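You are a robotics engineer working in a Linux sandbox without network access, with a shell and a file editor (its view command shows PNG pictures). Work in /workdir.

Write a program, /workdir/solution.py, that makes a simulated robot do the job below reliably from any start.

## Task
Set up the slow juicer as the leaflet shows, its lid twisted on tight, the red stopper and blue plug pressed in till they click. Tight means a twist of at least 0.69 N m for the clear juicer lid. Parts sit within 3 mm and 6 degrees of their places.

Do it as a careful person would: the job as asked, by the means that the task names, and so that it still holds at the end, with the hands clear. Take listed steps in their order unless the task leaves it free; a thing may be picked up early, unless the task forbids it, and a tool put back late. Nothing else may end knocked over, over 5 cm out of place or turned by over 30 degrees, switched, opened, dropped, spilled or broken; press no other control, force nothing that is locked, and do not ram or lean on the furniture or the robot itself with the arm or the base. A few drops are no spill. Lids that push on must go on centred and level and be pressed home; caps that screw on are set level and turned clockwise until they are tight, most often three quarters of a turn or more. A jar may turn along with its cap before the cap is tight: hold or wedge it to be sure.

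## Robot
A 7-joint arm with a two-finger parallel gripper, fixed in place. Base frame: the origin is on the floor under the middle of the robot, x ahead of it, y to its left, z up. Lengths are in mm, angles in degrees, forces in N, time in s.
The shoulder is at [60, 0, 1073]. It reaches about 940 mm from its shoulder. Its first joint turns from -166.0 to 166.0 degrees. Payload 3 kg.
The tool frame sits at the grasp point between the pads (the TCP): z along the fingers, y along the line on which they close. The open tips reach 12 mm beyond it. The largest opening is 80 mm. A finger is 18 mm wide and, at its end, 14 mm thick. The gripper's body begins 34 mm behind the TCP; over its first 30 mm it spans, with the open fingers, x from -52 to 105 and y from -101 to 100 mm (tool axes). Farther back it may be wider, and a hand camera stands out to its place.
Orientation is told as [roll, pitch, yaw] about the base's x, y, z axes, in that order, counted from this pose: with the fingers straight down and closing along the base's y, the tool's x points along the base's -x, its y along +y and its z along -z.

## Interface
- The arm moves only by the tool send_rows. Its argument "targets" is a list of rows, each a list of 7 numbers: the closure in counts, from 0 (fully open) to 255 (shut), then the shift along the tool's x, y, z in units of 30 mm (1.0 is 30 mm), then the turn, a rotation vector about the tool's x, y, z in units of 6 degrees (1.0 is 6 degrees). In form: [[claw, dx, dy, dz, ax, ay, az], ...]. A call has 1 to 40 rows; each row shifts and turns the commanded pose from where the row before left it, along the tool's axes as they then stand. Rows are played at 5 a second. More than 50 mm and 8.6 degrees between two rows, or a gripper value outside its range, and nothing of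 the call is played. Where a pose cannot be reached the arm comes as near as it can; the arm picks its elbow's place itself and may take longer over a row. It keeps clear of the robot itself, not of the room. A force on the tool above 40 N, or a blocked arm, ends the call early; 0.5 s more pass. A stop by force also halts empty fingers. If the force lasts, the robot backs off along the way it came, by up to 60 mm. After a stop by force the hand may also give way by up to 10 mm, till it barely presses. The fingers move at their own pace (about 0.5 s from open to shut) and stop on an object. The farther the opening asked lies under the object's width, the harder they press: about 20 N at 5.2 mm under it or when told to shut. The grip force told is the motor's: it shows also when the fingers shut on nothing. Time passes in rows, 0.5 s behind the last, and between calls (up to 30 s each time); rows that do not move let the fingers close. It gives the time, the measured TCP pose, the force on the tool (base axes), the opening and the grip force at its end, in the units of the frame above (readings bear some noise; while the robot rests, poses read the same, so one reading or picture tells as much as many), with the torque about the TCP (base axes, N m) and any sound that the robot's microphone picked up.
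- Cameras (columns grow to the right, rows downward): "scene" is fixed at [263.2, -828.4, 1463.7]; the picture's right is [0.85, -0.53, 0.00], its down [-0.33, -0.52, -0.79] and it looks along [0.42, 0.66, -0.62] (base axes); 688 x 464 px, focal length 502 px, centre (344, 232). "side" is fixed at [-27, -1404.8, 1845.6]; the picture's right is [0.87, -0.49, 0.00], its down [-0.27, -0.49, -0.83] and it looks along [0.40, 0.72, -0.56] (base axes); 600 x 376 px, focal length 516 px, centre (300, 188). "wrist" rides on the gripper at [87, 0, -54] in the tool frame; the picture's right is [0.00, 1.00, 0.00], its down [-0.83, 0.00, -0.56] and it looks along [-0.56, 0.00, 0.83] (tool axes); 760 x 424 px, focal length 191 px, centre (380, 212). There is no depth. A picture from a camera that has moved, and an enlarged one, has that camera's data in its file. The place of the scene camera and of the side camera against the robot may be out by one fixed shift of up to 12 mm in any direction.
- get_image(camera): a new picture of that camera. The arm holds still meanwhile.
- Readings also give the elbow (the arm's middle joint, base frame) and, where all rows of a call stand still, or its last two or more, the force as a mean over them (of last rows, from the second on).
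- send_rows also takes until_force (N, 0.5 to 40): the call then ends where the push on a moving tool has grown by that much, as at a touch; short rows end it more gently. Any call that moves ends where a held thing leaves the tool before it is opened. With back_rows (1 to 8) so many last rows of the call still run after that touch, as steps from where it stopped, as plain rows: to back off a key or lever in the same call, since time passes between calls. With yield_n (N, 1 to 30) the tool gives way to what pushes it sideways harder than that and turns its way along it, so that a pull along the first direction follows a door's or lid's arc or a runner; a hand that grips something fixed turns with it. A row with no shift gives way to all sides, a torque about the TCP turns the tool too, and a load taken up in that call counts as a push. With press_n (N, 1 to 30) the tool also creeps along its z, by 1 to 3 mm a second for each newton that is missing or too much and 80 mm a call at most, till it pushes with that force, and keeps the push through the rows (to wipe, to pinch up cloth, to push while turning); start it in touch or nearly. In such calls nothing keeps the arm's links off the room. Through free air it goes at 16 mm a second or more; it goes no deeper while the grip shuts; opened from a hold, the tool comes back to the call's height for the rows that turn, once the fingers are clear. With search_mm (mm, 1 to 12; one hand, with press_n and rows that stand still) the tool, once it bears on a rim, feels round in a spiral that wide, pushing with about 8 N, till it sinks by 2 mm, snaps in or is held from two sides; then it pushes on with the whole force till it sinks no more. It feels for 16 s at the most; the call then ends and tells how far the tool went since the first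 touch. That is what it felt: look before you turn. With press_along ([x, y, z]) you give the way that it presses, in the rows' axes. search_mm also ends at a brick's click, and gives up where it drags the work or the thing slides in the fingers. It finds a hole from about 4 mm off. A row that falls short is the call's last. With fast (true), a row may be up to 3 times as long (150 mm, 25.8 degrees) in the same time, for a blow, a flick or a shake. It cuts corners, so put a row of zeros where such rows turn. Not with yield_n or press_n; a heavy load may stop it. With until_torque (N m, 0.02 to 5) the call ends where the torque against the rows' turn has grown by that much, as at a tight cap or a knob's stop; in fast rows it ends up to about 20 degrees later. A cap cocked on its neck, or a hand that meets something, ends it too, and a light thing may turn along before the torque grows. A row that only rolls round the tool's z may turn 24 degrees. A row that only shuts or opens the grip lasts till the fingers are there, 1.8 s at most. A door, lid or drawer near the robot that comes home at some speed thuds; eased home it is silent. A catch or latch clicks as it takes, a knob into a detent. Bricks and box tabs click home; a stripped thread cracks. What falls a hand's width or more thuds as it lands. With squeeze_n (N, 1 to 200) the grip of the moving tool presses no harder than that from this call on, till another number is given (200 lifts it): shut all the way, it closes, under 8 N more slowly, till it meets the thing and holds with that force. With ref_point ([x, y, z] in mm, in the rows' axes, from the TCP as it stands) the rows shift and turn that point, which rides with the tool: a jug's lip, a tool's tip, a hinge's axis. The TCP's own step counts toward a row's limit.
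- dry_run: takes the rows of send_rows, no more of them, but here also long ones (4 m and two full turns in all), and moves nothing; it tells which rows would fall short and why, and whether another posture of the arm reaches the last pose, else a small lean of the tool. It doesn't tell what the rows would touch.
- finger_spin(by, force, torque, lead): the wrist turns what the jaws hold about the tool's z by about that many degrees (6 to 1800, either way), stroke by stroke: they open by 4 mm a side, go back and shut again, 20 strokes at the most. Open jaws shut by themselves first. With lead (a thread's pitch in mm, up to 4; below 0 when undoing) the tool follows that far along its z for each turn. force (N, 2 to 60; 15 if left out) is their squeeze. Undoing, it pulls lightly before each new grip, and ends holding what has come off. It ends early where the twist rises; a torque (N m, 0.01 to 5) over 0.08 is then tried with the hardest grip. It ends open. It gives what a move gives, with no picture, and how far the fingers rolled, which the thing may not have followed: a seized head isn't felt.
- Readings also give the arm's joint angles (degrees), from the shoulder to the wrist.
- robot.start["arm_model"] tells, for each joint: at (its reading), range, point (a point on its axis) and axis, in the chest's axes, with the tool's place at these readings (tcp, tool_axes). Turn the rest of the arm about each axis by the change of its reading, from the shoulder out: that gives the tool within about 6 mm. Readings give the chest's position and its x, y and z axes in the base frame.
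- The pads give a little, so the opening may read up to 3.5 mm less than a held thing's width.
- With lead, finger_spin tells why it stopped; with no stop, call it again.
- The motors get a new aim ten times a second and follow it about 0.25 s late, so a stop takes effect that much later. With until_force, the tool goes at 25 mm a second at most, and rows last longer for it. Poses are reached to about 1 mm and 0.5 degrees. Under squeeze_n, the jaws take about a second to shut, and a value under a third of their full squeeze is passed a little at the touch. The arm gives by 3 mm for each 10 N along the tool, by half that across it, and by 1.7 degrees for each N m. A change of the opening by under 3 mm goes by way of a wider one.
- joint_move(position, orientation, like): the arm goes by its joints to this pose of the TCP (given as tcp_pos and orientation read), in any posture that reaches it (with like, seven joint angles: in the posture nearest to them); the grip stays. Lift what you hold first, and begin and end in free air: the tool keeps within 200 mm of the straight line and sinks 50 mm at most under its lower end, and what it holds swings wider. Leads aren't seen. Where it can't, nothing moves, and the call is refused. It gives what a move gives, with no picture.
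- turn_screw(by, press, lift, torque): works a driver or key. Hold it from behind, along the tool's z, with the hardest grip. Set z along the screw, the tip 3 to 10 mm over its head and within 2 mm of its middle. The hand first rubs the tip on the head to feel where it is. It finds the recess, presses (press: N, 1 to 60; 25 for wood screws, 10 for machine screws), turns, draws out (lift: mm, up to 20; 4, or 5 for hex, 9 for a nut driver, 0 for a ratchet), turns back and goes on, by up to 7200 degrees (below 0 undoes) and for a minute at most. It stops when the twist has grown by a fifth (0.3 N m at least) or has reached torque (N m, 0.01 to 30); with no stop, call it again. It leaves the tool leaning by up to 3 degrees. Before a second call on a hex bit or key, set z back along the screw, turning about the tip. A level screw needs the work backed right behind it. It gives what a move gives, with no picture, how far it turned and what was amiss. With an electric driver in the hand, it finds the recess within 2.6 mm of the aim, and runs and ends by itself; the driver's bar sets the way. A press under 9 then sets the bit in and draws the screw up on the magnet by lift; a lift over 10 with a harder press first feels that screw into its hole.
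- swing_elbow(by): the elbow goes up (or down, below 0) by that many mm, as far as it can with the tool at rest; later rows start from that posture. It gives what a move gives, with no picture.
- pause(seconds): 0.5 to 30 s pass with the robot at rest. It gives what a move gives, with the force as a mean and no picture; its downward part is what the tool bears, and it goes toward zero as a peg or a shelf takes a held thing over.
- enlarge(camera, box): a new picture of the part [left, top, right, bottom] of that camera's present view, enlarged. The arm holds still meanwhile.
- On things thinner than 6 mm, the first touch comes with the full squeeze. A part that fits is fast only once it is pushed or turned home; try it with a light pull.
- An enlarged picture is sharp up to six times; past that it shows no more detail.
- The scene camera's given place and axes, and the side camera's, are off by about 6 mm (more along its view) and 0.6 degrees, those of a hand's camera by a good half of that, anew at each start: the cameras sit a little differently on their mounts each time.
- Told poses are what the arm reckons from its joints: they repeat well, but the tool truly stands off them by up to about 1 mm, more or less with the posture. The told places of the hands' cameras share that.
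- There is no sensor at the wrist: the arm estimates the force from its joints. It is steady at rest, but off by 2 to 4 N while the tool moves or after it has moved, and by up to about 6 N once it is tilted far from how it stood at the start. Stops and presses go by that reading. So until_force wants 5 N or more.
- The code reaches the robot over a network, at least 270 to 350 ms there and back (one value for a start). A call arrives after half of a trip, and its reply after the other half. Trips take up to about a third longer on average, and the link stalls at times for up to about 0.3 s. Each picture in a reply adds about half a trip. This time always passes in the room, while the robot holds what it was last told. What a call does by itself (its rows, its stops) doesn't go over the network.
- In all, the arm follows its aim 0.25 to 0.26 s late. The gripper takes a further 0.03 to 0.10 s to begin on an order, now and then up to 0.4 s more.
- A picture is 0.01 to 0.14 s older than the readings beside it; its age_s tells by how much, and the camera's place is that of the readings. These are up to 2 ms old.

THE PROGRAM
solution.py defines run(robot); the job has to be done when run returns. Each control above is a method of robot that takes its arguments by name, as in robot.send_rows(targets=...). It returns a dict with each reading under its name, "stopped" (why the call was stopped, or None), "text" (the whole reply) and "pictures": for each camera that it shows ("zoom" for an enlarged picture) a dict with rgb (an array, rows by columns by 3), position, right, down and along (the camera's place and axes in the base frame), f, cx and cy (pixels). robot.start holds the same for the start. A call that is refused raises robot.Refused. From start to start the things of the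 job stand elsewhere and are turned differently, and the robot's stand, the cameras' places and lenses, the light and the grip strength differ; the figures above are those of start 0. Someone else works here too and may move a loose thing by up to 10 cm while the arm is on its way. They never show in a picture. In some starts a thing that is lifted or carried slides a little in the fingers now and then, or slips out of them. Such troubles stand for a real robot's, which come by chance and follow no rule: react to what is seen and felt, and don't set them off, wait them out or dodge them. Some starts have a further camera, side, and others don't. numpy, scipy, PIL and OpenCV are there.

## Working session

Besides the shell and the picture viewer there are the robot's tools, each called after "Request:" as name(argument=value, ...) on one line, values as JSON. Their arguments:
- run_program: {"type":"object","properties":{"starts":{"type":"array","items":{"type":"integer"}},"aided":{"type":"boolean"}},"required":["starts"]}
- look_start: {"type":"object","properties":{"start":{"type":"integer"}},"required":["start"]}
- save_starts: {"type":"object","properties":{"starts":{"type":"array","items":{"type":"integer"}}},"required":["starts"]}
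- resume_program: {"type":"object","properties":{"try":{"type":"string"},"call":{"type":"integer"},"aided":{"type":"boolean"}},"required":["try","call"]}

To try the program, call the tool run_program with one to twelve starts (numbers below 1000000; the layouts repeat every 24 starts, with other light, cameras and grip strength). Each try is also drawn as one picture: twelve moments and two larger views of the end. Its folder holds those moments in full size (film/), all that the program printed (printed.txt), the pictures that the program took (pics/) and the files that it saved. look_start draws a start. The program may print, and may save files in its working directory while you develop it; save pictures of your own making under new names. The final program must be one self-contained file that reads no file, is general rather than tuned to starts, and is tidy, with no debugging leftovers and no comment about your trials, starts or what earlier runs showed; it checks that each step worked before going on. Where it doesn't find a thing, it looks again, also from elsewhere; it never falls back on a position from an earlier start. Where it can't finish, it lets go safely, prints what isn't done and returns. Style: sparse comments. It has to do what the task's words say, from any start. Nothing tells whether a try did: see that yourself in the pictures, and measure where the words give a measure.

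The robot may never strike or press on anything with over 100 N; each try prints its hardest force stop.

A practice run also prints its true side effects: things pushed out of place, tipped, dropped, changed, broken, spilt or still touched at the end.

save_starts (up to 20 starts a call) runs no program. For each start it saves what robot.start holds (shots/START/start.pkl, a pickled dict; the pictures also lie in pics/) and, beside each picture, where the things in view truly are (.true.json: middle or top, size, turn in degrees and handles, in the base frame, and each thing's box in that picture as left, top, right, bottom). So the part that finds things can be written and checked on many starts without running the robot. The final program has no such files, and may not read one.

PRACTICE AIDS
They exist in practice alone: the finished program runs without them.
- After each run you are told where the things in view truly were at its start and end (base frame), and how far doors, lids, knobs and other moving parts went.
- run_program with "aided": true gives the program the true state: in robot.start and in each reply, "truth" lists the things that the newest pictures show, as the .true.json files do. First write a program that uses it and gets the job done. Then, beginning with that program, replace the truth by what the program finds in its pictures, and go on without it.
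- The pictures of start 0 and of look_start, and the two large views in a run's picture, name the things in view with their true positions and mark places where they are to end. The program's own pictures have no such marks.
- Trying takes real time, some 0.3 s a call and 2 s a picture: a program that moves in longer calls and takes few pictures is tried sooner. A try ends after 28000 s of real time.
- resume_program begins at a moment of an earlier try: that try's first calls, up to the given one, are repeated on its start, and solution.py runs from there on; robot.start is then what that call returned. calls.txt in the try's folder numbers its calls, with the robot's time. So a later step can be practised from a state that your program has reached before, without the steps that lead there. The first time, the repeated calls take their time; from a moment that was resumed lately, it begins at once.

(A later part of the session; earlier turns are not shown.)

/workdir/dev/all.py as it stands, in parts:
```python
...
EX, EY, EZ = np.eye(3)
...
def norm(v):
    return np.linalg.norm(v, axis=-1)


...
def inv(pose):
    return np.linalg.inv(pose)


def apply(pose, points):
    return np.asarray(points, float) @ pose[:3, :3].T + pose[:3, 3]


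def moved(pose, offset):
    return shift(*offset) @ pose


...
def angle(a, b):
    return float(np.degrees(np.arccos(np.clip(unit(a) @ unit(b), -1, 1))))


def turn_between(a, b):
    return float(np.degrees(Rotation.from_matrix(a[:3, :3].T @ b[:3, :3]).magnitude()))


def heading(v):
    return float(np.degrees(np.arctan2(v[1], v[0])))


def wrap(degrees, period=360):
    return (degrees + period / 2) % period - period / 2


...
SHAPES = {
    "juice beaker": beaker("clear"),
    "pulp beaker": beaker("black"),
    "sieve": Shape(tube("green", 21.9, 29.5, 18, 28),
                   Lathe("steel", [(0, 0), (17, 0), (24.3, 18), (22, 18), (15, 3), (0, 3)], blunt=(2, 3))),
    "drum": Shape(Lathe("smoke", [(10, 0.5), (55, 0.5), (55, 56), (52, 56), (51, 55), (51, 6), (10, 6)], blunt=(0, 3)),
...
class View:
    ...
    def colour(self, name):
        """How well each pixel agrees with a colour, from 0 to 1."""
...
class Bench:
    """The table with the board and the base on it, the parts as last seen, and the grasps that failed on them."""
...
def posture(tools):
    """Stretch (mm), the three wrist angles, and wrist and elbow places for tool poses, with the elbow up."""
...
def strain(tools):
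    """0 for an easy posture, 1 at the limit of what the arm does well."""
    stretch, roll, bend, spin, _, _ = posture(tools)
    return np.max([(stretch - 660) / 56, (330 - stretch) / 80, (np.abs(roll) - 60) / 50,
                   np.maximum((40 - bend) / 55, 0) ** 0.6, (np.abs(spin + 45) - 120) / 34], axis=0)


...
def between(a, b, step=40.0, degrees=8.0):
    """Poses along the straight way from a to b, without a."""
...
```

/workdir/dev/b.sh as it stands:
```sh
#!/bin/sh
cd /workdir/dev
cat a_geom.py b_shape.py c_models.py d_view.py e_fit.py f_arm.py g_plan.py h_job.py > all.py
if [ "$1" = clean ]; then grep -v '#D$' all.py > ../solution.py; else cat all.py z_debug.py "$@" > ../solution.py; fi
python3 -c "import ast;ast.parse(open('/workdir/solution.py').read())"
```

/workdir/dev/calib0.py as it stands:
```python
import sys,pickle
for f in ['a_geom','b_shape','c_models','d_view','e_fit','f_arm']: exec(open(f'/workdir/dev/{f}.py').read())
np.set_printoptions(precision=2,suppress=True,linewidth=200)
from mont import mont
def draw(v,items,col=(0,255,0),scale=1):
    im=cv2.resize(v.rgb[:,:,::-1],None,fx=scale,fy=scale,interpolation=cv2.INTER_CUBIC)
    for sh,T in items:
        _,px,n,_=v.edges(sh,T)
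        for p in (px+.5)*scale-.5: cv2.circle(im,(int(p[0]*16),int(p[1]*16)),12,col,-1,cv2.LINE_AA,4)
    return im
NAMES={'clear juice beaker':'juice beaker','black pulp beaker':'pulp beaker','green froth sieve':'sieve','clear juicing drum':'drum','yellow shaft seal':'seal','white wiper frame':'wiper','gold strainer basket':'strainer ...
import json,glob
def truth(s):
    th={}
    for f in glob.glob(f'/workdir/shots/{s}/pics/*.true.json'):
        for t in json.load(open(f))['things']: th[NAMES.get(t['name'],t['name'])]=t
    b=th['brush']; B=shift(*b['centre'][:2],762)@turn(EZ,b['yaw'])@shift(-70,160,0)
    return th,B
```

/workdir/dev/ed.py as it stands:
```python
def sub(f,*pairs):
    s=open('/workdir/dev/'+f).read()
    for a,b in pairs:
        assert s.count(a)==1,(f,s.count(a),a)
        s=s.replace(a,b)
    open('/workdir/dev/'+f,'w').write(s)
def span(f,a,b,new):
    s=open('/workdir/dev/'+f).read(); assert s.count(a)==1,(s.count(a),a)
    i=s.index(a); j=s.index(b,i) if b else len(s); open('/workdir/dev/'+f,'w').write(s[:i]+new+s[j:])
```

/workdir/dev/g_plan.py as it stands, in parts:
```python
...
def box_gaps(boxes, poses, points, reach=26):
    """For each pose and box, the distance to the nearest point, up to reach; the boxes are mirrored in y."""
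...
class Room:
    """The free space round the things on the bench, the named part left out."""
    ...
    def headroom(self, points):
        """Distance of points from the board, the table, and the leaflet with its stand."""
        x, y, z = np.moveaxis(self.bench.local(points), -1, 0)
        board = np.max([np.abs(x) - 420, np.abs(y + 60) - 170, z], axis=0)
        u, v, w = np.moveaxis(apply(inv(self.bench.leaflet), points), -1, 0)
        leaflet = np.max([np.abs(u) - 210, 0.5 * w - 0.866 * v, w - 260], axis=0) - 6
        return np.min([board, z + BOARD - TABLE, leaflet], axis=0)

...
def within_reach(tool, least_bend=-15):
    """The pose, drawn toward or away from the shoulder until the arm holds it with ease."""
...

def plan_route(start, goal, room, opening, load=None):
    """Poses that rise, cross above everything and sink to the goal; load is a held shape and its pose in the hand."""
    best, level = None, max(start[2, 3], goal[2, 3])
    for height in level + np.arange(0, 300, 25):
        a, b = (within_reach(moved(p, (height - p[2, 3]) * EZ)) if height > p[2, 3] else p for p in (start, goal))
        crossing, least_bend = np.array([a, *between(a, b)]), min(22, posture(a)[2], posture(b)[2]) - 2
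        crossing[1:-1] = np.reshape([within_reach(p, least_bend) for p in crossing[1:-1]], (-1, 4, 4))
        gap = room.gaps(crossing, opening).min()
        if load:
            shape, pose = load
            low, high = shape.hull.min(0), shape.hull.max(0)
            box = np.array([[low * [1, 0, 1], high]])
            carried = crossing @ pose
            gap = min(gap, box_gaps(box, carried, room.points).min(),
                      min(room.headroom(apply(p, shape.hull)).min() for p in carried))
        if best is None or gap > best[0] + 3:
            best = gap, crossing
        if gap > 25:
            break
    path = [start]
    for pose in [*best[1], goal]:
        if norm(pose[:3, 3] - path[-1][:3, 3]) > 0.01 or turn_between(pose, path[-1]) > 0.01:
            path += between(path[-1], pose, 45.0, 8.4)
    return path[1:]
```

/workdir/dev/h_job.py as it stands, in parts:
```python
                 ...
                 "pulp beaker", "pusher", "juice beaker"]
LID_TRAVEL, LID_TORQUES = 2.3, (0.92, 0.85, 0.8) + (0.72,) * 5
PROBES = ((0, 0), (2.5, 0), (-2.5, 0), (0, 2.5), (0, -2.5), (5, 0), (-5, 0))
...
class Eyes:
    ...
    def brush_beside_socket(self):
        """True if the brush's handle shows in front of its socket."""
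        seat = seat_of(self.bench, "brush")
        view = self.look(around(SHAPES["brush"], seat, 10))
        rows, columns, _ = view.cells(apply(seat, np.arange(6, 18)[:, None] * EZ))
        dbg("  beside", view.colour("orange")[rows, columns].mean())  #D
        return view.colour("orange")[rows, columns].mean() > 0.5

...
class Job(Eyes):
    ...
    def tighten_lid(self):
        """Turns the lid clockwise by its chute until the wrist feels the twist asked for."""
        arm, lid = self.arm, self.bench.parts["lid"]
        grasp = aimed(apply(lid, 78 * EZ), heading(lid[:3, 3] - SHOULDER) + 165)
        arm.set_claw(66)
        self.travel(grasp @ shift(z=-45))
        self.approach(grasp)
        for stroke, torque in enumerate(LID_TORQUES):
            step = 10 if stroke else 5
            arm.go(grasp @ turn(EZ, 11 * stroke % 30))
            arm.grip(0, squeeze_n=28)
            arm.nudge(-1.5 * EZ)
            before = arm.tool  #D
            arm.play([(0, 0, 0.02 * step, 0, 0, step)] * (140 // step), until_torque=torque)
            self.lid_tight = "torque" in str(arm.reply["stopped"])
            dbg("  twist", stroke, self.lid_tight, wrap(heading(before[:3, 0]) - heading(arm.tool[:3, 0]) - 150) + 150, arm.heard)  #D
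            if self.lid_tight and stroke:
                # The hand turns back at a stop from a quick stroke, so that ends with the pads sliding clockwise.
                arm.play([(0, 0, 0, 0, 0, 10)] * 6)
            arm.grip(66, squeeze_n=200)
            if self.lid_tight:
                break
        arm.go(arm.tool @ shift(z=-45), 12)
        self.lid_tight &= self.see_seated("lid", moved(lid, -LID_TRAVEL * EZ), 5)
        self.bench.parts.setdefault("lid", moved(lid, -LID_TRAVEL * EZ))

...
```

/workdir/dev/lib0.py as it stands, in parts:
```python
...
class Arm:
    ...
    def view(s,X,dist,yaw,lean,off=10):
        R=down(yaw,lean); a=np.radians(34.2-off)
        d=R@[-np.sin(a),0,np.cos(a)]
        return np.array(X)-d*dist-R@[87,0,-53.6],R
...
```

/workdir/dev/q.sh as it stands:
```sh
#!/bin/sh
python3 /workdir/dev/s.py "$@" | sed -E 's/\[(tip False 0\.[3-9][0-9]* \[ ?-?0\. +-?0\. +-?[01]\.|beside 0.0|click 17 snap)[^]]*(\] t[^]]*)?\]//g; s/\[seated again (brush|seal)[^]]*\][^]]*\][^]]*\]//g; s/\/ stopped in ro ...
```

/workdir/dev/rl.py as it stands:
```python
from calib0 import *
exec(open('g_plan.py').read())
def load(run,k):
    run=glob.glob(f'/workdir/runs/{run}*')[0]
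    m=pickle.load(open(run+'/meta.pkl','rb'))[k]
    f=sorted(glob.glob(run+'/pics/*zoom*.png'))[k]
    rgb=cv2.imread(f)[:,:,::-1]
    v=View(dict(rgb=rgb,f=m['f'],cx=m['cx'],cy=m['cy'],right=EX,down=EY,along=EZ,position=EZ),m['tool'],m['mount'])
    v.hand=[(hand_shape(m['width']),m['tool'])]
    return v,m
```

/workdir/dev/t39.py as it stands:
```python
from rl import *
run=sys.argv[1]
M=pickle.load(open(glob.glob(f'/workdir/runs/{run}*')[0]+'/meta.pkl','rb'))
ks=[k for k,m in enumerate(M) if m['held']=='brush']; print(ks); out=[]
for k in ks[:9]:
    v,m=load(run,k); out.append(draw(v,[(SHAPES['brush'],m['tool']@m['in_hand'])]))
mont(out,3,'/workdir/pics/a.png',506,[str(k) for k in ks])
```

```bash
cd /workdir/dev; python3 s.py 038_start33 -v 565 585 -r | cut -c1-200 | grep -v "^view\|travel"; python3 s.py 038_start38 -v 650 667 -r | cut -c1-200| grep -v "^view\|travel"; grep -h "left the tool" -B3 /workdir/runs/0[23]*/log.txt | grep -c "left the tool"
```

```text
. 565.9 p [921.0, -6.7, 912.2] F [-0.3, 1.3, -0.5] w 43.7 0.0 |
confirm pusher [1.6] [1.] d=[-0.4 2. 0.1] tilt=0.1 yaw=0.0
. 569.7 p [920.9, -4.3, 853.9] F [0.0, 0.1, -0.4] w 43.7 0.1 |
confirm pusher [1.6 1.7] [1. 1.] d=[-0.2 -0.5 0. ] tilt=0.1 yaw=-0.0
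. 571.5 p [928.9, -5.3, 847.9] F [-0.2, -0.8, -1.1] w 43.7 0.0 |
. 573.7 p [952.5, -8.4, 822.7] F [-0.9, -0.1, 0.3] w 43.7 0.0 |
grasp err d=[-0.4 0.9 0.1] tilt=0.2 yaw=-0.3
. 575.0 p [952.1, -7.8, 823.1] F [0.0, -0.3, 0.3] w 24.6 45.7 | 
. 576.4 p [951.3, -7.7, 857.2] F [0.1, 0.6, -0.5] w 24.6 45.1 |
. 579.4 p [864.6, 75.3, 1128.2] F [-0.4, 2.9, 1.3] w 0.0 35.2 | heard: thud / stopped in row 11: the held thing left the tool; the commanded pose is now the measured one
TROUBLE the pusher is not in the fingers t 579.4
. 584.3 p [718.0, 51.0, 1090.8] F [-0.3, -0.3, 0.3] w 0.0 34.1 |
. 651.9 p [759.6, -151.4, 865.2] F [1.2, 1.3, 1.5] w 44.5 0.0 |
confirm pusher [1.5 1.5] [1. 1.] d=[-0. -0.2 -0.1] tilt=0.1 yaw=-0.0
. 654.4 p [758.6, -151.1, 854.3] F [1.9, 1.3, 0.1] w 44.5 0.1 |
. 656.7 p [759.4, -151.8, 820.7] F [0.3, 1.6, 0.7] w 44.5 0.1 |
grasp err d=[ 0.7 -0.7 -0.8] tilt=0.2 yaw=0.1
. 658.5 p [759.3, -151.5, 820.5] F [1.1, 1.3, 1.1] w 24.9 24.1 | 
. 660.0 p [759.1, -151.0, 855.5] F [1.9, 0.5, 1.2] w 24.9 23.8 |
. 662.3 p [757.3, -144.4, 1123.5] F [1.2, 5.2, 3.1] w 0.0 18.5 | heard: thud, thud / stopped in row 8: the held thing left the tool; the commanded pose is now the measured one
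TROUBLE the pusher is not in the fingers t 662.3
. 664.2 p [775.3, -3.5, 1089.0] F [1.2, 1.5, -0.4] w 0.0 18.7 | heard: thud
. 666.5 p [813.1, -36.8, 1091.9] F [2.3, 0.8, 0.5] w 0.0 19.1 |
locate pusher [None, 0.12, 0.0, 0.19] d=[ 611.7 -185.3 -1.1] tilt=84.2 yaw=79.9
28
```

View /workdir/runs/038_start33/film.png

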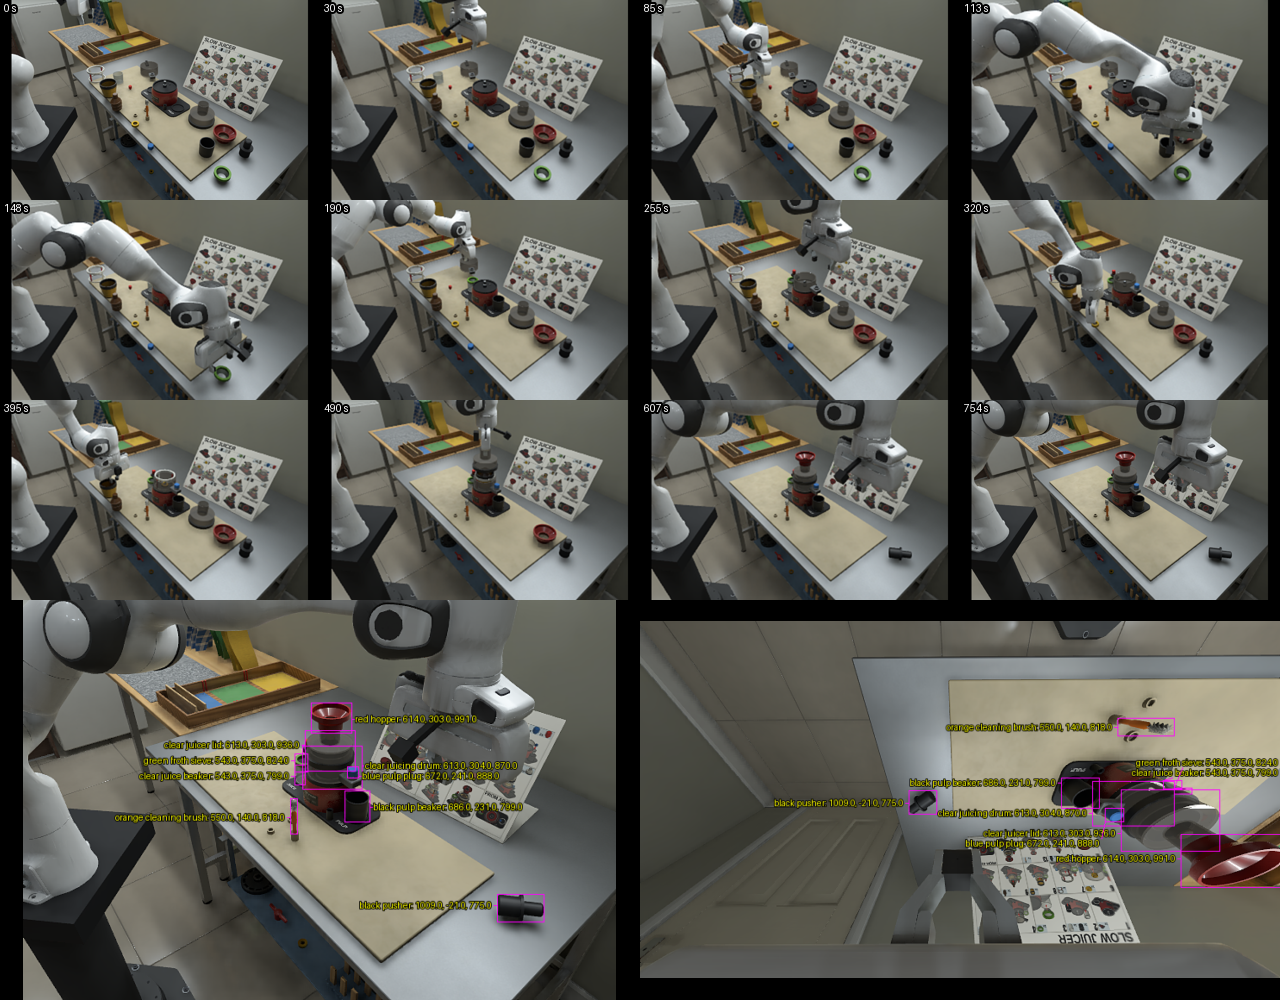

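```bash
cd /workdir/dev; cat > t40.py <<'EOF'
import glob,re,numpy as np
n=0
for run in sorted(glob.glob('/workdir/runs/0[23]*')):
    L=open(run+'/log.txt').read().split('\n') if glob.glob(run+'/log.txt') else []
    name=None;g=None;last=None
    for i,l in enumerate(L):
        m=re.match(r'MOVE (.*) (True|False)',l)
        if m: name=m.group(1)
        m=re.match(r'    \. (\S+) p \[(.*?)\].* w (\S+) (\S+) \|(.*)',l)
        if m: last=(float(m.group(1)),np.array(eval(m.group(2))),m.group(3),m.group(4),m.group(5))
        if l.startswith('  grasp err'): g=last; n+=1
        if 'is not in the fingers' in l:
            nxt=[x for x in L[i:i+8] if x.startswith('locate')]
            print(run[14:],name,'dt %.1f'%(last[0]-g[0]),'dz %.0f dxy %.0f'%(last[1][2]-g[1][2],np.hypot(*(last[1]-g[1])[:2])),last[4][:32],re.sub(r'.*d=','',nxt[0])[:40] if nxt else '')
print(n)
EOF
python3 t40.py
```

```text
020_start5 sieve dt 10.9 dz 83 dxy 381  stopped in row 5: the held thin [-107.7   34.7    4.3] tilt=16.3 yaw=-0.
022_start8 seal dt 7.8 dz 188 dxy 447  heard: thud / stopped in row 19 [-195.1  -37.9   -0. ] tilt=0.0 yaw=-0.0
022_start8 seal dt 23.9 dz 151 dxy 340   [-0.8  2.6 88.4] tilt=1.8 yaw=0.0
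022_start9 plug dt 6.4 dz 174 dxy 207  heard: thud / stopped in row 15 [ 163.2 -144.2   -0. ] tilt=0.0 yaw=-0.0
023_start12 juice beaker dt 7.1 dz 134 dxy 115  heard: thud / stopped in row 15 [-132.4 -113.9    0.1] tilt=0.2 yaw=-0.0
023_start12 pusher dt 7.3 dz 301 dxy 401  heard: thud / stopped in row 18 [ 239.1 -115.2   -0. ] tilt=0.1 yaw=-0.0
023_start14 drum dt 2.8 dz 34 dxy 1   [-219.6  128.9   -3. ] tilt=9.1 yaw=-90.
023_start15 pusher dt 7.1 dz 291 dxy 173  heard: thud / stopped in row 15 [ 300.8 -128.     0. ] tilt=0.1 yaw=-90.
023_start8 plug dt 6.3 dz 173 dxy 218  heard: thud / stopped in row 11 [-447.8 -195.6   -6.1] tilt=47.1 yaw=84.
023_start8 strainer dt 5.1 dz 190 dxy 16  stopped in row 7: the held thin [-242.6  -77.2    0. ] tilt=0.1 yaw=0.0
033_start24 strainer dt 6.0 dz 190 dxy 92  heard: thud / stopped in row 13 [-227.3 -163.6   -0.1] tilt=0.1 yaw=-0.0
033_start26 hopper dt 5.0 dz 250 dxy 4  stopped in row 7: the held thin [366.2  12.7   0. ] tilt=0.1 yaw=0.0
033_start26 pusher dt 5.1 dz 306 dxy 17  heard: thud / stopped in row 8: [463.2 -26.8 -12. ] tilt=0.1 yaw=-0.0
033_start26 pusher dt 2.7 dz 35 dxy 1   [459.  -42.6   7.4] tilt=81.6 yaw=-100.0
033_start27 plug dt 6.4 dz 161 dxy 164  heard: thud / stopped in row 12 [ -15.8 -153.3   12.6] tilt=91.4 yaw=-37
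033_start28 lid dt 4.0 dz 34 dxy 0  stopped in row 3: the held thin [  1.8  -6.4 129.4] tilt=3.4 yaw=0.4
033_start30 juice beaker dt 5.9 dz 111 dxy 39  heard: thud / stopped in row 8: [-401.6  -66.3    0. ] tilt=0.2 yaw=-0.0
033_start30 strainer dt 9.0 dz 166 dxy 295  stopped in row 1: the held thin [ 3.7  1.5 99. ] tilt=0.6 yaw=0.1
033_start30 lid dt 4.2 dz 35 dxy 0  stopped in row 3: the held thin [  1.7  -7.  130.4] tilt=3.5 yaw=0.2
033_start33 stopper dt 5.6 dz 162 dxy 72  heard: thud / stopped in row 10 [-180.4  -71.9    0.1] tilt=0.0 yaw=0.0
033_start33 wiper dt 5.7 dz 176 dxy 223  heard: thud / stopped in row 11 [-358.  -150.5    0. ] tilt=0.0 yaw=18.7
038_start33 pusher dt 5.7 dz 306 dxy 121  heard: thud / stopped in row 11 [477.1  30.7   7.5] tilt=81.5 yaw=39.8
038_start37 drum dt 4.8 dz 185 dxy 21  stopped in row 7: the held thin [-291.8  118.2   -0.6] tilt=9.9 yaw=145.
038_start37 strainer dt 2.6 dz 35 dxy 0   [-199.6 -139.6   -0. ] tilt=0.1 yaw=0.0
038_start38 drum dt 5.7 dz 153 dxy 116  heard: thud / stopped in row 11 [-196.3  112.6   -0.2] tilt=0.6 yaw=-80.
038_start38 pusher dt 5.6 dz 303 dxy 8  heard: thud, thud / stopped in  [ 611.7 -185.3   -1.1] tilt=84.2 yaw=79.
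038_start39 pusher dt 2.7 dz 35 dxy 1   [ 381.1 -162.7   -0. ] tilt=0.0 yaw=-90.
038_start43 pusher dt 3.3 dz 35 dxy 1   [ 320.6 -105.5    0. ] tilt=0.1 yaw=-0.0
741
```

```bash
cd /workdir/dev; cat > /tmp/e.py <<'EOF'
from ed import *
span('g_plan.py','def plan_route(',None,'''def clearances(tools, room, opening, load):
    """The least gap round the hand and its load, a shape and its pose in the hand, for each tool pose."""
    gaps = [room.gaps(tools, opening).min(1)]
    if load:
        hull, carried = load[0].hull, tools @ load[1]
        gaps.append(box_gaps(np.array([[hull.min(0) * [1, 0, 1], hull.max(0)]]), carried, room.points)[:, 0])
        gaps.append([room.headroom(apply(pose, hull)).min() for pose in carried])
    return np.min(gaps, axis=0)


def kept_low(start, crossing, room, opening, load):
    """The crossing, sunk toward the start's height for as long as the way is free, so that a load cannot fall far."""
    rise = crossing[0, 2, 3] - start[2, 3]
    track = [moved(start, rise * EZ), *between(moved(start, rise * EZ), crossing[0]), *crossing[1:]]
    poses, count = [crossing[0]] * (len(track) - len(crossing)) + list(crossing), len(track)
    for drop in np.linspace(0, rise, int(rise / 25) + 2)[1:]:
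        lower = [within_reach(moved(pose, -drop * EZ), min(20, posture(pose)[2] - 2)) for pose in track[:count]]
        count = np.append(clearances(np.array(lower), room, opening, load) > 25, False).argmin()
        if count < 3:
            break
        poses[:count - 2] = lower[:count - 2]
    return poses


def plan_route(start, goal, room, opening, load=None):
    """Poses that rise, cross above everything and sink to the goal."""
    best, level = None, max(start[2, 3], goal[2, 3])
    for height in level + np.arange(0, 300, 25):
        a, b = (within_reach(moved(p, (height - p[2, 3]) * EZ)) if height > p[2, 3] else p for p in (start, goal))
        crossing, least_bend = np.array([a, *between(a, b)]), min(22, posture(a)[2], posture(b)[2]) - 2
        crossing[1:-1] = np.reshape([within_reach(p, least_bend) for p in crossing[1:-1]], (-1, 4, 4))
        gap = clearances(crossing, room, opening, load).min()
        if best is None or gap > best[0] + 3:
            best = gap, crossing
        if gap > 25:
            break
    path = [start]
    for pose in [*(kept_low(start, best[1], room, opening, load) if load else best[1]), goal]:
        if norm(pose[:3, 3] - path[-1][:3, 3]) > 0.01 or turn_between(pose, path[-1]) > 0.01:
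            path += between(path[-1], pose, 45.0, 8.4)
    return path[1:]


''')
EOF
PYTHONPATH=. python3 /tmp/e.py; cat > t41.py <<'EOF'
from rl import *
import time
np.set_printoptions(precision=0)
run=sys.argv[1]
M=pickle.load(open(glob.glob(f'/workdir/runs/{run}*')[0]+'/meta.pkl','rb'))
for k,m in enumerate(M):
    if m['held'] and not M[k-1]['held']:
        name=m['held']; bench=Bench(m['base'],m['leaflet'],m['parts']); room=Room(bench,name)
        start=moved(bench.parts[name]@inv(m['in_hand']),35*EZ); load=(SHAPES[name],m['in_hand'])
        t=time.time(); p=np.array(plan_route(start,m['tool'],room,m['width'],load)); t=time.time()-t
        print(name,'%.1fs'%t,'gap %.0f'%clearances(p,room,m['width'],load).min(),'strain %.2f'%strain(p).max(),' '.join('%.0f/%.0f'%(norm((q-start)[:2,3]),(q-start)[2,3]) for q in p))
EOF
python3 t41.py 038_start36; python3 t41.py 038_start37
```

```text
juice beaker 0.2s gap 0 strain 0.00 32/0 65/20 81/50 97/80 129/80 162/100 194/100 194/64 194/29 194/-7
pulp beaker 0.3s gap 0 strain 0.00 24/0 49/0 73/20 98/20 110/50 122/80 147/80 171/100 196/100 196/64 196/28 196/-7
sieve 0.3s gap 9 strain 0.11 15/24 31/48 62/48 93/48 124/72 155/96 186/96 217/120 247/120 278/120 309/120 340/120 371/120 402/120 402/83 402/45
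drum 0.2s gap 16 strain 0.76 8/19 8/38 43/56 79/56 116/56 152/75 189/75 226/75 262/75 299/75 336/75 372/75 409/75 446/75 446/40 446/4 446/-31
drum 0.3s gap 15 strain 0.00 0/22 0/67 34/67 68/67 102/89 136/89 171/89 205/89 239/89 273/89 307/89 341/89 375/89 409/111 444/111 478/133 512/133 546/133 580/133 614/133 648/133 648/108
stopper 0.2s gap 16 strain 0.00 0/21 0/43 40/43 60/53 80/64 100/86 120/107 139/118 159/128 199/128 239/128 279/128 319/128 359/128 398/128 398/103
plug 0.3s gap 15 strain 0.48 0/32 0/64 8/106 17/127 25/127 34/127 42/127 50/127 59/127 67/127 76/127 84/127 93/127 101/127 109/127 118/127 126/127 135/127 143/127 151/127 160/127 160/102
seal 0.3s gap 16 strain 0.51 0/20 20/40 40/40 61/60 81/100 101/100 121/100 141/100 161/100 182/100 202/100 222/100 242/100 262/100 282/100 303/100 323/100 323/62 323/23 323/-15
seal 0.2s gap 26 strain 0.17 0/24 11/47 22/71 44/71 67/71 89/71 111/94 133/94 144/118 155/142 178/142 200/142 222/142 244/142 266/142 289/142 289/117
wiper 0.2s gap 17 strain 0.00 0/36 0/71 39/71 78/71 116/71 155/71 174/107 194/143 233/143 271/143 310/143 349/143 388/143 426/143 426/118
strainer 0.2s gap 17 strain 0.00 25/0 38/34 51/67 76/90 89/112 102/135 127/157 153/157 178/157 203/157 229/157 254/157 280/157 305/157 305/132
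auger 0.2s gap 17 strain 0.11 0/40 0/80 0/121 17/121 34/121 50/121 67/121 84/121 101/145 118/169 134/169 151/169 168/169 185/169 201/169 218/169 235/169 235/144
lid 0.2s gap 7 strain 0.21 0/34 0/68 0/102 0/136 33/158 66/181 98/181 131/181 164/181 197/181 230/181 230/156
hopper 0.3s gap 14 strain 0.36 0/24 39/24 78/24 117/24 156/24 176/48 195/71 215/107 234/143 254/167 273/190 293/214 312/238 351/238 390/238 429/238 468/238 468/213
pusher 0.4s gap 17 strain 0.09 0/24 37/24 75/24 112/24 150/24 187/24 225/24 262/24 275/65 287/106 300/146 337/171 350/203 362/236 375/268 412/268 450/268 487/268 525/268 525/243
brush 0.4s gap 15 strain 0.17 0/24 9/24 19/24 28/24 37/24 46/24 56/24 65/47 74/71 77/103 80/134 83/166 93/166 102/166 102/124 102/83 102/41
juice beaker 0.6s gap 0 strain 0.13 0/40 8/40 17/40 25/40 33/40 41/40 50/40 58/40 66/40 74/40 83/40 91/40 99/40 107/40 116/40 124/60 132/80 140/80 149/80 157/80 165/80 173/80 182/80 190/80 198/80 206/100 215/100 215/64 215/29 215/-7
pulp beaker 0.3s gap 0 strain 0.28 0/35 0/69 0/104 14/104 27/104 41/104 54/104 68/104 81/104 95/104 108/104 122/104 135/104 149/104 162/104 176/104 189/104 203/104 216/125 230/125 230/81 230/37 230/-7
sieve 0.2s gap 2 strain 0.00 0/24 0/48 19/72 37/97 75/97 112/97 150/97 187/97 225/121 262/121 300/121 337/121 375/121 412/121 412/83 412/46
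drum 0.7s gap 16 strain 0.74 8/0 13/0 21/0 29/0 38/0 46/0 55/0 64/24 72/24 81/24 90/24 98/24 107/24 116/24 124/24 133/24 142/47 146/82 151/118 159/141 168/141 177/141 185/141 194/141 203/165 211/165 220/165 229/165 238/165 246/165 255/165 264/165 272/165 281/165 290/165 290/127 290/90
stopper 0.2s gap 15 strain 0.23 0/32 0/64 8/64 17/64 25/64 33/85 41/106 50/127 58/127 66/127 74/127 83/127 91/127 99/127 107/127 116/127 124/127 132/127 141/127 141/102
plug 0.2s gap 14 strain 0.00 0/42 0/84 38/84 75/84 113/84 151/84 170/105 189/126 226/126 264/126 302/126 339/126 377/126 415/126 415/101
seal 0.1s gap 26 strain 0.54 0/35 0/70 20/82 40/93 79/93 99/117 119/140 159/140 198/140 238/140 278/140 278/115
wiper 0.2s gap 15 strain 0.00 35/0 53/35 70/70 105/70 140/70 175/70 193/106 210/141 245/141 281/141 316/141 351/141 386/141 421/141 421/116
strainer 0.4s gap 14 strain 0.00 10/0 21/22 31/22 42/22 52/44 62/44 73/66 83/66 88/88 94/110 104/132 114/132 125/154 135/154 146/154 156/154 166/154 177/154 187/154 198/154 208/154 218/154 229/154 229/129
auger 0.2s gap 16 strain 0.00 0/32 0/64 0/96 0/120 20/120 40/120 60/144 80/168 100/168 121/168 141/168 161/168 181/168 201/168 201/143
lid 0.2s gap 7 strain 0.13 13/30 25/61 38/91 56/113 75/136 113/159 150/182 188/182 226/182 263/182 301/182 301/157
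hopper 0.4s gap 15 strain 0.50 0/24 38/24 77/24 115/24 154/24 192/24 211/48 231/72 250/108 269/144 288/168 307/192 327/216 346/240 384/240 423/240 461/240 499/240 499/215
pusher 0.4s gap 17 strain 0.32 38/0 77/0 115/0 154/0 173/23 192/46 205/77 218/108 231/139 269/139 282/178 295/217 307/256 346/256 384/256 423/256 461/256 461/231
brush 0.4s gap 17 strain 0.04 0/23 9/23 18/23 27/23 37/23 46/23 55/23 64/47 73/47 78/82 82/117 91/117 101/117 101/80 101/42
```

```bash
cd /workdir/dev; ls /workdir/runs/038_start41 | grep -v "^v" ; ls /workdir/runs/038_start41/film | head -30; cat > t42.py <<'EOF'
from rl import *
import re
# start: (lid yaw at start, lid yaw at end, drum yaw at end)
T={28:(-45,163,-47),30:(-47,-129,-48),33:(-45,-117,-47),35:(-90,93,-89),36:(-45,173,-48),37:(-70,178,-48),38:(-45,-126,-47),39:(-45,76,-45),40:(-45,168,-47),41:(-45,-135,-45),42:(-45,172,-48),43:(-45,173,-47)}
for s,(y0,y1,d1) in T.items():
    run=f'/workdir/runs/038_start{s}'
    M=pickle.load(open(run+'/meta.pkl','rb')); k=[i for i,m in enumerate(M) if m['held']=='lid'][-1]
    k0=[i for i,m in enumerate(M) if m['held']=='lid'][0]
    s0=heading(M[k0]['parts']['lid'][:3,0]); s1=heading(M[k+1]['parts']['lid'][:3,0]); d0=heading(M[k+1]['parts']['drum'][:3,0])
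    tw=[l.strip() for l in open(run+'/log.txt') if l.startswith('  twist')]
    print(s,'lid turned %.1f'%wrap(y1-(y0+s1-s0)),'drum %.1f'%wrap(d1-d0),'rel %.1f'%wrap(y1-(y0+s1-s0)-(d1-d0)),tw)
EOF
python3 t42.py
```

```text
calls.txt
film
film.png
log.txt
meta.pkl
pics
printed.txt
solution.py
00_0s.png
01_30s.png
02_81s.png
03_103s.png
04_165s.png
05_212s.png
06_281s.png
07_372s.png
08_479s.png
09_592s.png
10_696s.png
11_849s.png
28 lid turned -91.2 drum -1.3 rel -89.9 ['twist 0 False 139.4', 'twist 1 True 17.5']
30 lid turned -93.2 drum -4.1 rel -89.1 ['twist 0 False 138.6', 'twist 1 True 5.0']
33 lid turned -91.7 drum -1.7 rel -90.0 ['twist 0 True 93.6']
35 lid turned -87.0 drum 1.2 rel -88.2 ['twist 0 True 94.3']
36 lid turned -93.5 drum -4.7 rel -88.8 ['twist 0 False 139.4', 'twist 1 True 13.3']
37 lid turned -92.7 drum -3.3 rel -89.4 ['twist 0 False 139.1', 'twist 1 True 29.4']
38 lid turned -91.1 drum -2.2 rel -88.9 ['twist 0 True 101.5']
39 lid turned -89.4 drum -0.0 rel -89.4 ['twist 0 True 119.6']
40 lid turned -88.6 drum -3.1 rel -85.5 ['twist 0 True 98.9']
41 lid turned -90.8 drum -0.8 rel -90.0 ['twist 0 False 139.4', 'twist 1 True 49.5']
42 lid turned -93.8 drum -4.2 rel -89.6 ['twist 0 False 138.9', 'twist 1 True 9.8']
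43 lid turned -91.6 drum -1.4 rel -90.2 ['twist 0 True 102.1']
```

```bash
cd /workdir/runs; for s in 28 30 33 35 36 37 38 39 40 41 42 43; do echo "== $s"; grep "twist" -B1 -A1 038_start$s/log.txt | sed -E 's/p \[[^]]*\] //; s/; the comm.*//; s/mean force.*//' | cut -c1-130 | grep -v "^--"; done
```

```text
== 28
    . 632.7 F [-1.0, -0.1, 5.7] T [-0.07, 0.12, 0.65] w 47.3 25.1 | 
  twist 0 False 139.4 
    . 634.3 F [-0.4, 0.2, 0.3] T [-0.04, 0.06, 0.19] w 66.2 0.1 | 
    . 642.7 F [-0.5, 0.3, 1.2] T [0.12, -0.15, 0.07] w 47.3 33.4 | stopped in row 3: the torque grew by the amount asked
  twist 1 True 17.5 
    . 644.8 F [0.3, -11.5, 6.0] T [-0.11, -0.11, 0.6] w 46.2 29.7 | 
== 30
    . 655.9 F [0.5, -1.6, 5.5] T [0.02, -0.02, 0.84] w 47.3 25.8 | 
  twist 0 False 138.6 
    . 657.5 F [-0.4, -1.8, 0.4] T [0.15, 0.02, 0.15] w 66.3 0.0 | 
    . 666.0 F [2.3, -2.3, 2.1] T [0.13, -0.06, 0.13] w 47.6 24.5 | stopped in row 3: the torque grew by the amount asked
  twist 1 True 5.0 
    . 668.5 F [1.5, -9.1, 1.4] T [0.16, -0.1, 0.83] w 46.8 23.5 | 
== 33
    . 519.1 F [-0.3, -0.2, 0.7] T [-0.16, 0.04, 0.25] w 47.6 27.9 | stopped in row 20: the torque grew by the amount asked
  twist 0 True 93.6 
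    . 520.4 F [0.4, 0.2, 0.1] T [-0.06, 0.13, 0.25] w 66.3 0.2 | 
== 35
    . 691.7 F [0.4, -1.0, 1.7] T [0.16, 0.2, -0.04] w 47.9 27.0 | stopped in row 21: the torque grew by the amount asked
  twist 0 True 94.3 
    . 693.0 F [0.4, -0.8, 1.3] T [0.23, 0.14, -0.06] w 65.8 0.1 | 
== 36
    . 651.3 F [-3.9, 1.2, 3.9] T [-0.12, 0.04, 0.26] w 46.2 23.5 | 
  twist 0 False 139.4 
    . 653.1 F [-1.8, 1.8, -1.3] T [-0.15, -0.08, -0.09] w 66.2 0.0 | 
    . 661.9 F [-1.6, -0.2, 0.8] T [-0.18, -0.34, -0.16] w 47.8 26.9 | stopped in row 3: the torque grew by the amount asked
  twist 1 True 13.3 
    . 664.1 F [-3.3, -4.0, 2.4] T [-0.23, -0.07, 1.0] w 47.0 25.4 | 
== 37
    . 579.5 F [-2.6, 0.3, 2.0] T [0.23, 0.18, 0.87] w 47.6 28.1 | 
  twist 0 False 139.1 
    . 581.1 F [-0.2, -0.3, -1.8] T [0.06, -0.03, 0.11] w 65.8 0.0 | 
    . 590.2 F [2.2, -0.6, -1.3] T [0.07, -0.1, -0.01] w 47.6 27.0 | stopped in row 5: the torque grew by the amount asked
  twist 1 True 29.4 
    . 592.1 F [-2.8, -4.6, 1.7] T [0.21, 0.14, 0.85] w 46.8 24.6 | 
== 38
    . 600.4 F [0.7, -0.4, -0.1] T [-0.06, 0.07, 0.08] w 46.5 22.1 | stopped in row 22: the torque grew by the amount asked
  twist 0 True 101.5 
    . 601.7 F [-0.7, 0.0, 0.4] T [-0.1, -0.04, 0.09] w 65.5 0.0 | 
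== 39
    . 544.8 F [0.7, -3.0, 0.9] T [0.17, 0.07, 0.06] w 47.3 27.0 | stopped in row 26: the torque grew by the amount asked
  twist 0 True 119.6 
    . 546.1 F [0.8, -1.5, 0.2] T [0.07, 0.0, 0.07] w 66.3 0.1 | 
== 40
    . 579.0 F [0.6, -0.1, 1.6] T [0.09, 0.12, 0.14] w 46.3 21.0 | stopped in row 21: the torque grew by the amount asked
  twist 0 True 98.9 
    . 580.2 F [0.6, -0.1, 1.3] T [0.06, -0.02, 0.13] w 66.3 0.1 | 
== 41
    . 708.5 F [-6.0, 0.5, 7.8] T [-0.19, -0.25, 0.36] w 47.3 30.3 | 
  twist 0 False 139.4 
    . 710.1 F [-0.5, 1.9, 0.8] T [-0.2, -0.08, -0.07] w 66.3 0.2 | 
    . 720.2 F [2.0, -1.3, 1.2] T [-0.1, -0.14, -0.07] w 47.4 29.8 | stopped in row 7: the torque grew by the amount asked
  twist 1 True 49.5 
    . 722.2 F [-8.2, -14.7, 12.0] T [-0.01, 0.22, 0.11] w 36.8 30.0 | 
== 42
    . 594.0 F [3.2, 3.2, 5.3] T [-0.16, 0.33, 0.57] w 46.7 22.1 | 
  twist 0 False 138.9 
    . 595.7 F [0.5, 0.4, 1.6] T [-0.21, 0.21, -0.16] w 65.6 0.1 | 
    . 603.8 F [2.0, -1.9, 3.0] T [0.06, 0.19, -0.25] w 47.8 24.9 | stopped in row 3: the torque grew by the amount asked
  twist 1 True 9.8 
    . 606.5 F [0.9, -3.4, 3.6] T [0.02, 0.21, 0.5] w 47.0 25.2 | 
== 43
    . 599.6 F [-2.3, -2.7, 1.0] T [0.26, -0.21, 0.17] w 46.8 26.3 | stopped in row 22: the torque grew by the amount asked
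  twist 0 True 102.1 
    . 600.9 F [-1.8, -2.0, 0.5] T [0.15, -0.16, 0.15] w 65.7 0.0 | 
```

```bash
cd /workdir/dev; cat > /tmp/e.py <<'EOF'
from ed import *
sub('h_job.py',
('LID_TRAVEL, LID_TORQUES = 2.3, (0.92, 0.85, 0.8) + (0.72,) * 5','''LID_TRAVEL = 2.3
# torque to stop at (N m), degrees a row, rows; quick strokes get more twist out of a weak grip
LID_STROKES = ((0.88, 5, 23), (0.82, 5, 9), (0.76, 5, 9)) + ((0.72, 10, 6),) * 5'''),
('''        for stroke, torque in enumerate(LID_TORQUES):
            step = 10 if stroke else 5
''','''        for stroke, (torque, step, rows) in enumerate(LID_STROKES):
'''),
('squeeze_n=28','squeeze_n=31'),
('* (140 // step), until_torque','* rows, until_torque'),
('''            if self.lid_tight and stroke:
''','''            if self.lid_tight and step > 5:
'''),
('[(0, 0, 0, 0, 0, 10)] * 6','[(0, 0, 0, 0, 0, step)] * 4'))
EOF
PYTHONPATH=. python3 /tmp/e.py; ./b.sh; python3 s.py 038_start35 -v 770 850 | grep -v travel | cut -c1-150;  python3 t39.py 038_start35
```

```text
MOVE brush True 15.56 80.0 30 t 773.5
confirm brush [2.] [1.] d=[-2.5 5. -0.1] tilt=2.7 yaw=0.0
view v066_brush # 90
confirm brush [2. 2.] [1. 1.] d=[0. 0.2 0.3] tilt=0.1 yaw=0.0
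view v067_brush # 91
grasp err d=[0.7 0.1 0.3] tilt=0.3 yaw=-0.1
tip False 0.0 d=[-0. 0. 0.] tilt=0.0 yaw=-0.0
host 0.12 [0.] d=[-0.1 0.1 0. ] tilt=0.0 yaw=0.1
view v068_brush_hover # 92
down (0, 0) d=[-0. 0.3 0.7] tilt=0.1 yaw=0.3
beside 0.58
tip True 0.14 d=[-10.8 6.3 2.6] tilt=10.2 yaw=0.4
host 0.14 [0.] d=[ 0. 0. -0.] tilt=0.0 yaw=-0.2
view v069_brush_hover # 94
down (0, 0) d=[-0.4 0.9 -1.8] tilt=0.1 yaw=0.1
beside 0.12
seated brush 1.64 [0.8] d=[ 1.4 -0.6 2.3] tilt=0.7 yaw=0.0
view v070_brush_seated # 96
seated again brush [1.7 1.5] d=[-0. -0.1 0.2] tilt=0.4 yaw=0.0
view v071_brush_again # 97
[12, 92, 93, 94, 95]
```

View /workdir/pics/a.png

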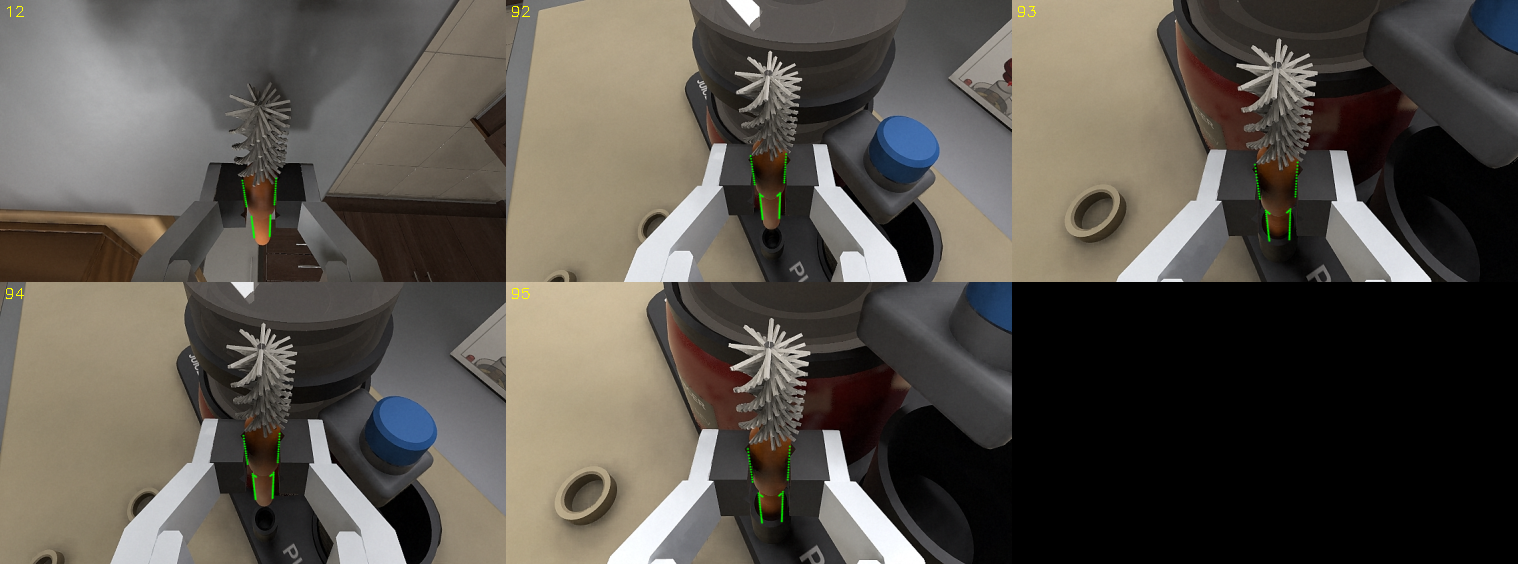

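```bash
cd /workdir/dev; cat > /tmp/e.py <<'EOF'
from ed import *
sub('h_job.py',
('''        """True if the brush's handle shows in front of its socket."""''','''        """True if a look from the side shows the brush's handle in front of its socket."""'''),
('''        return view.colour("orange")[rows, columns].mean() > 0.5''','''        return view.colour("orange")[rows, columns].mean() > 0.5 and angle(view.eye - seat[:3, 3], EZ) > 28'''))
EOF
PYTHONPATH=. python3 /tmp/e.py; ./b.sh
```

```text
(no output)
```

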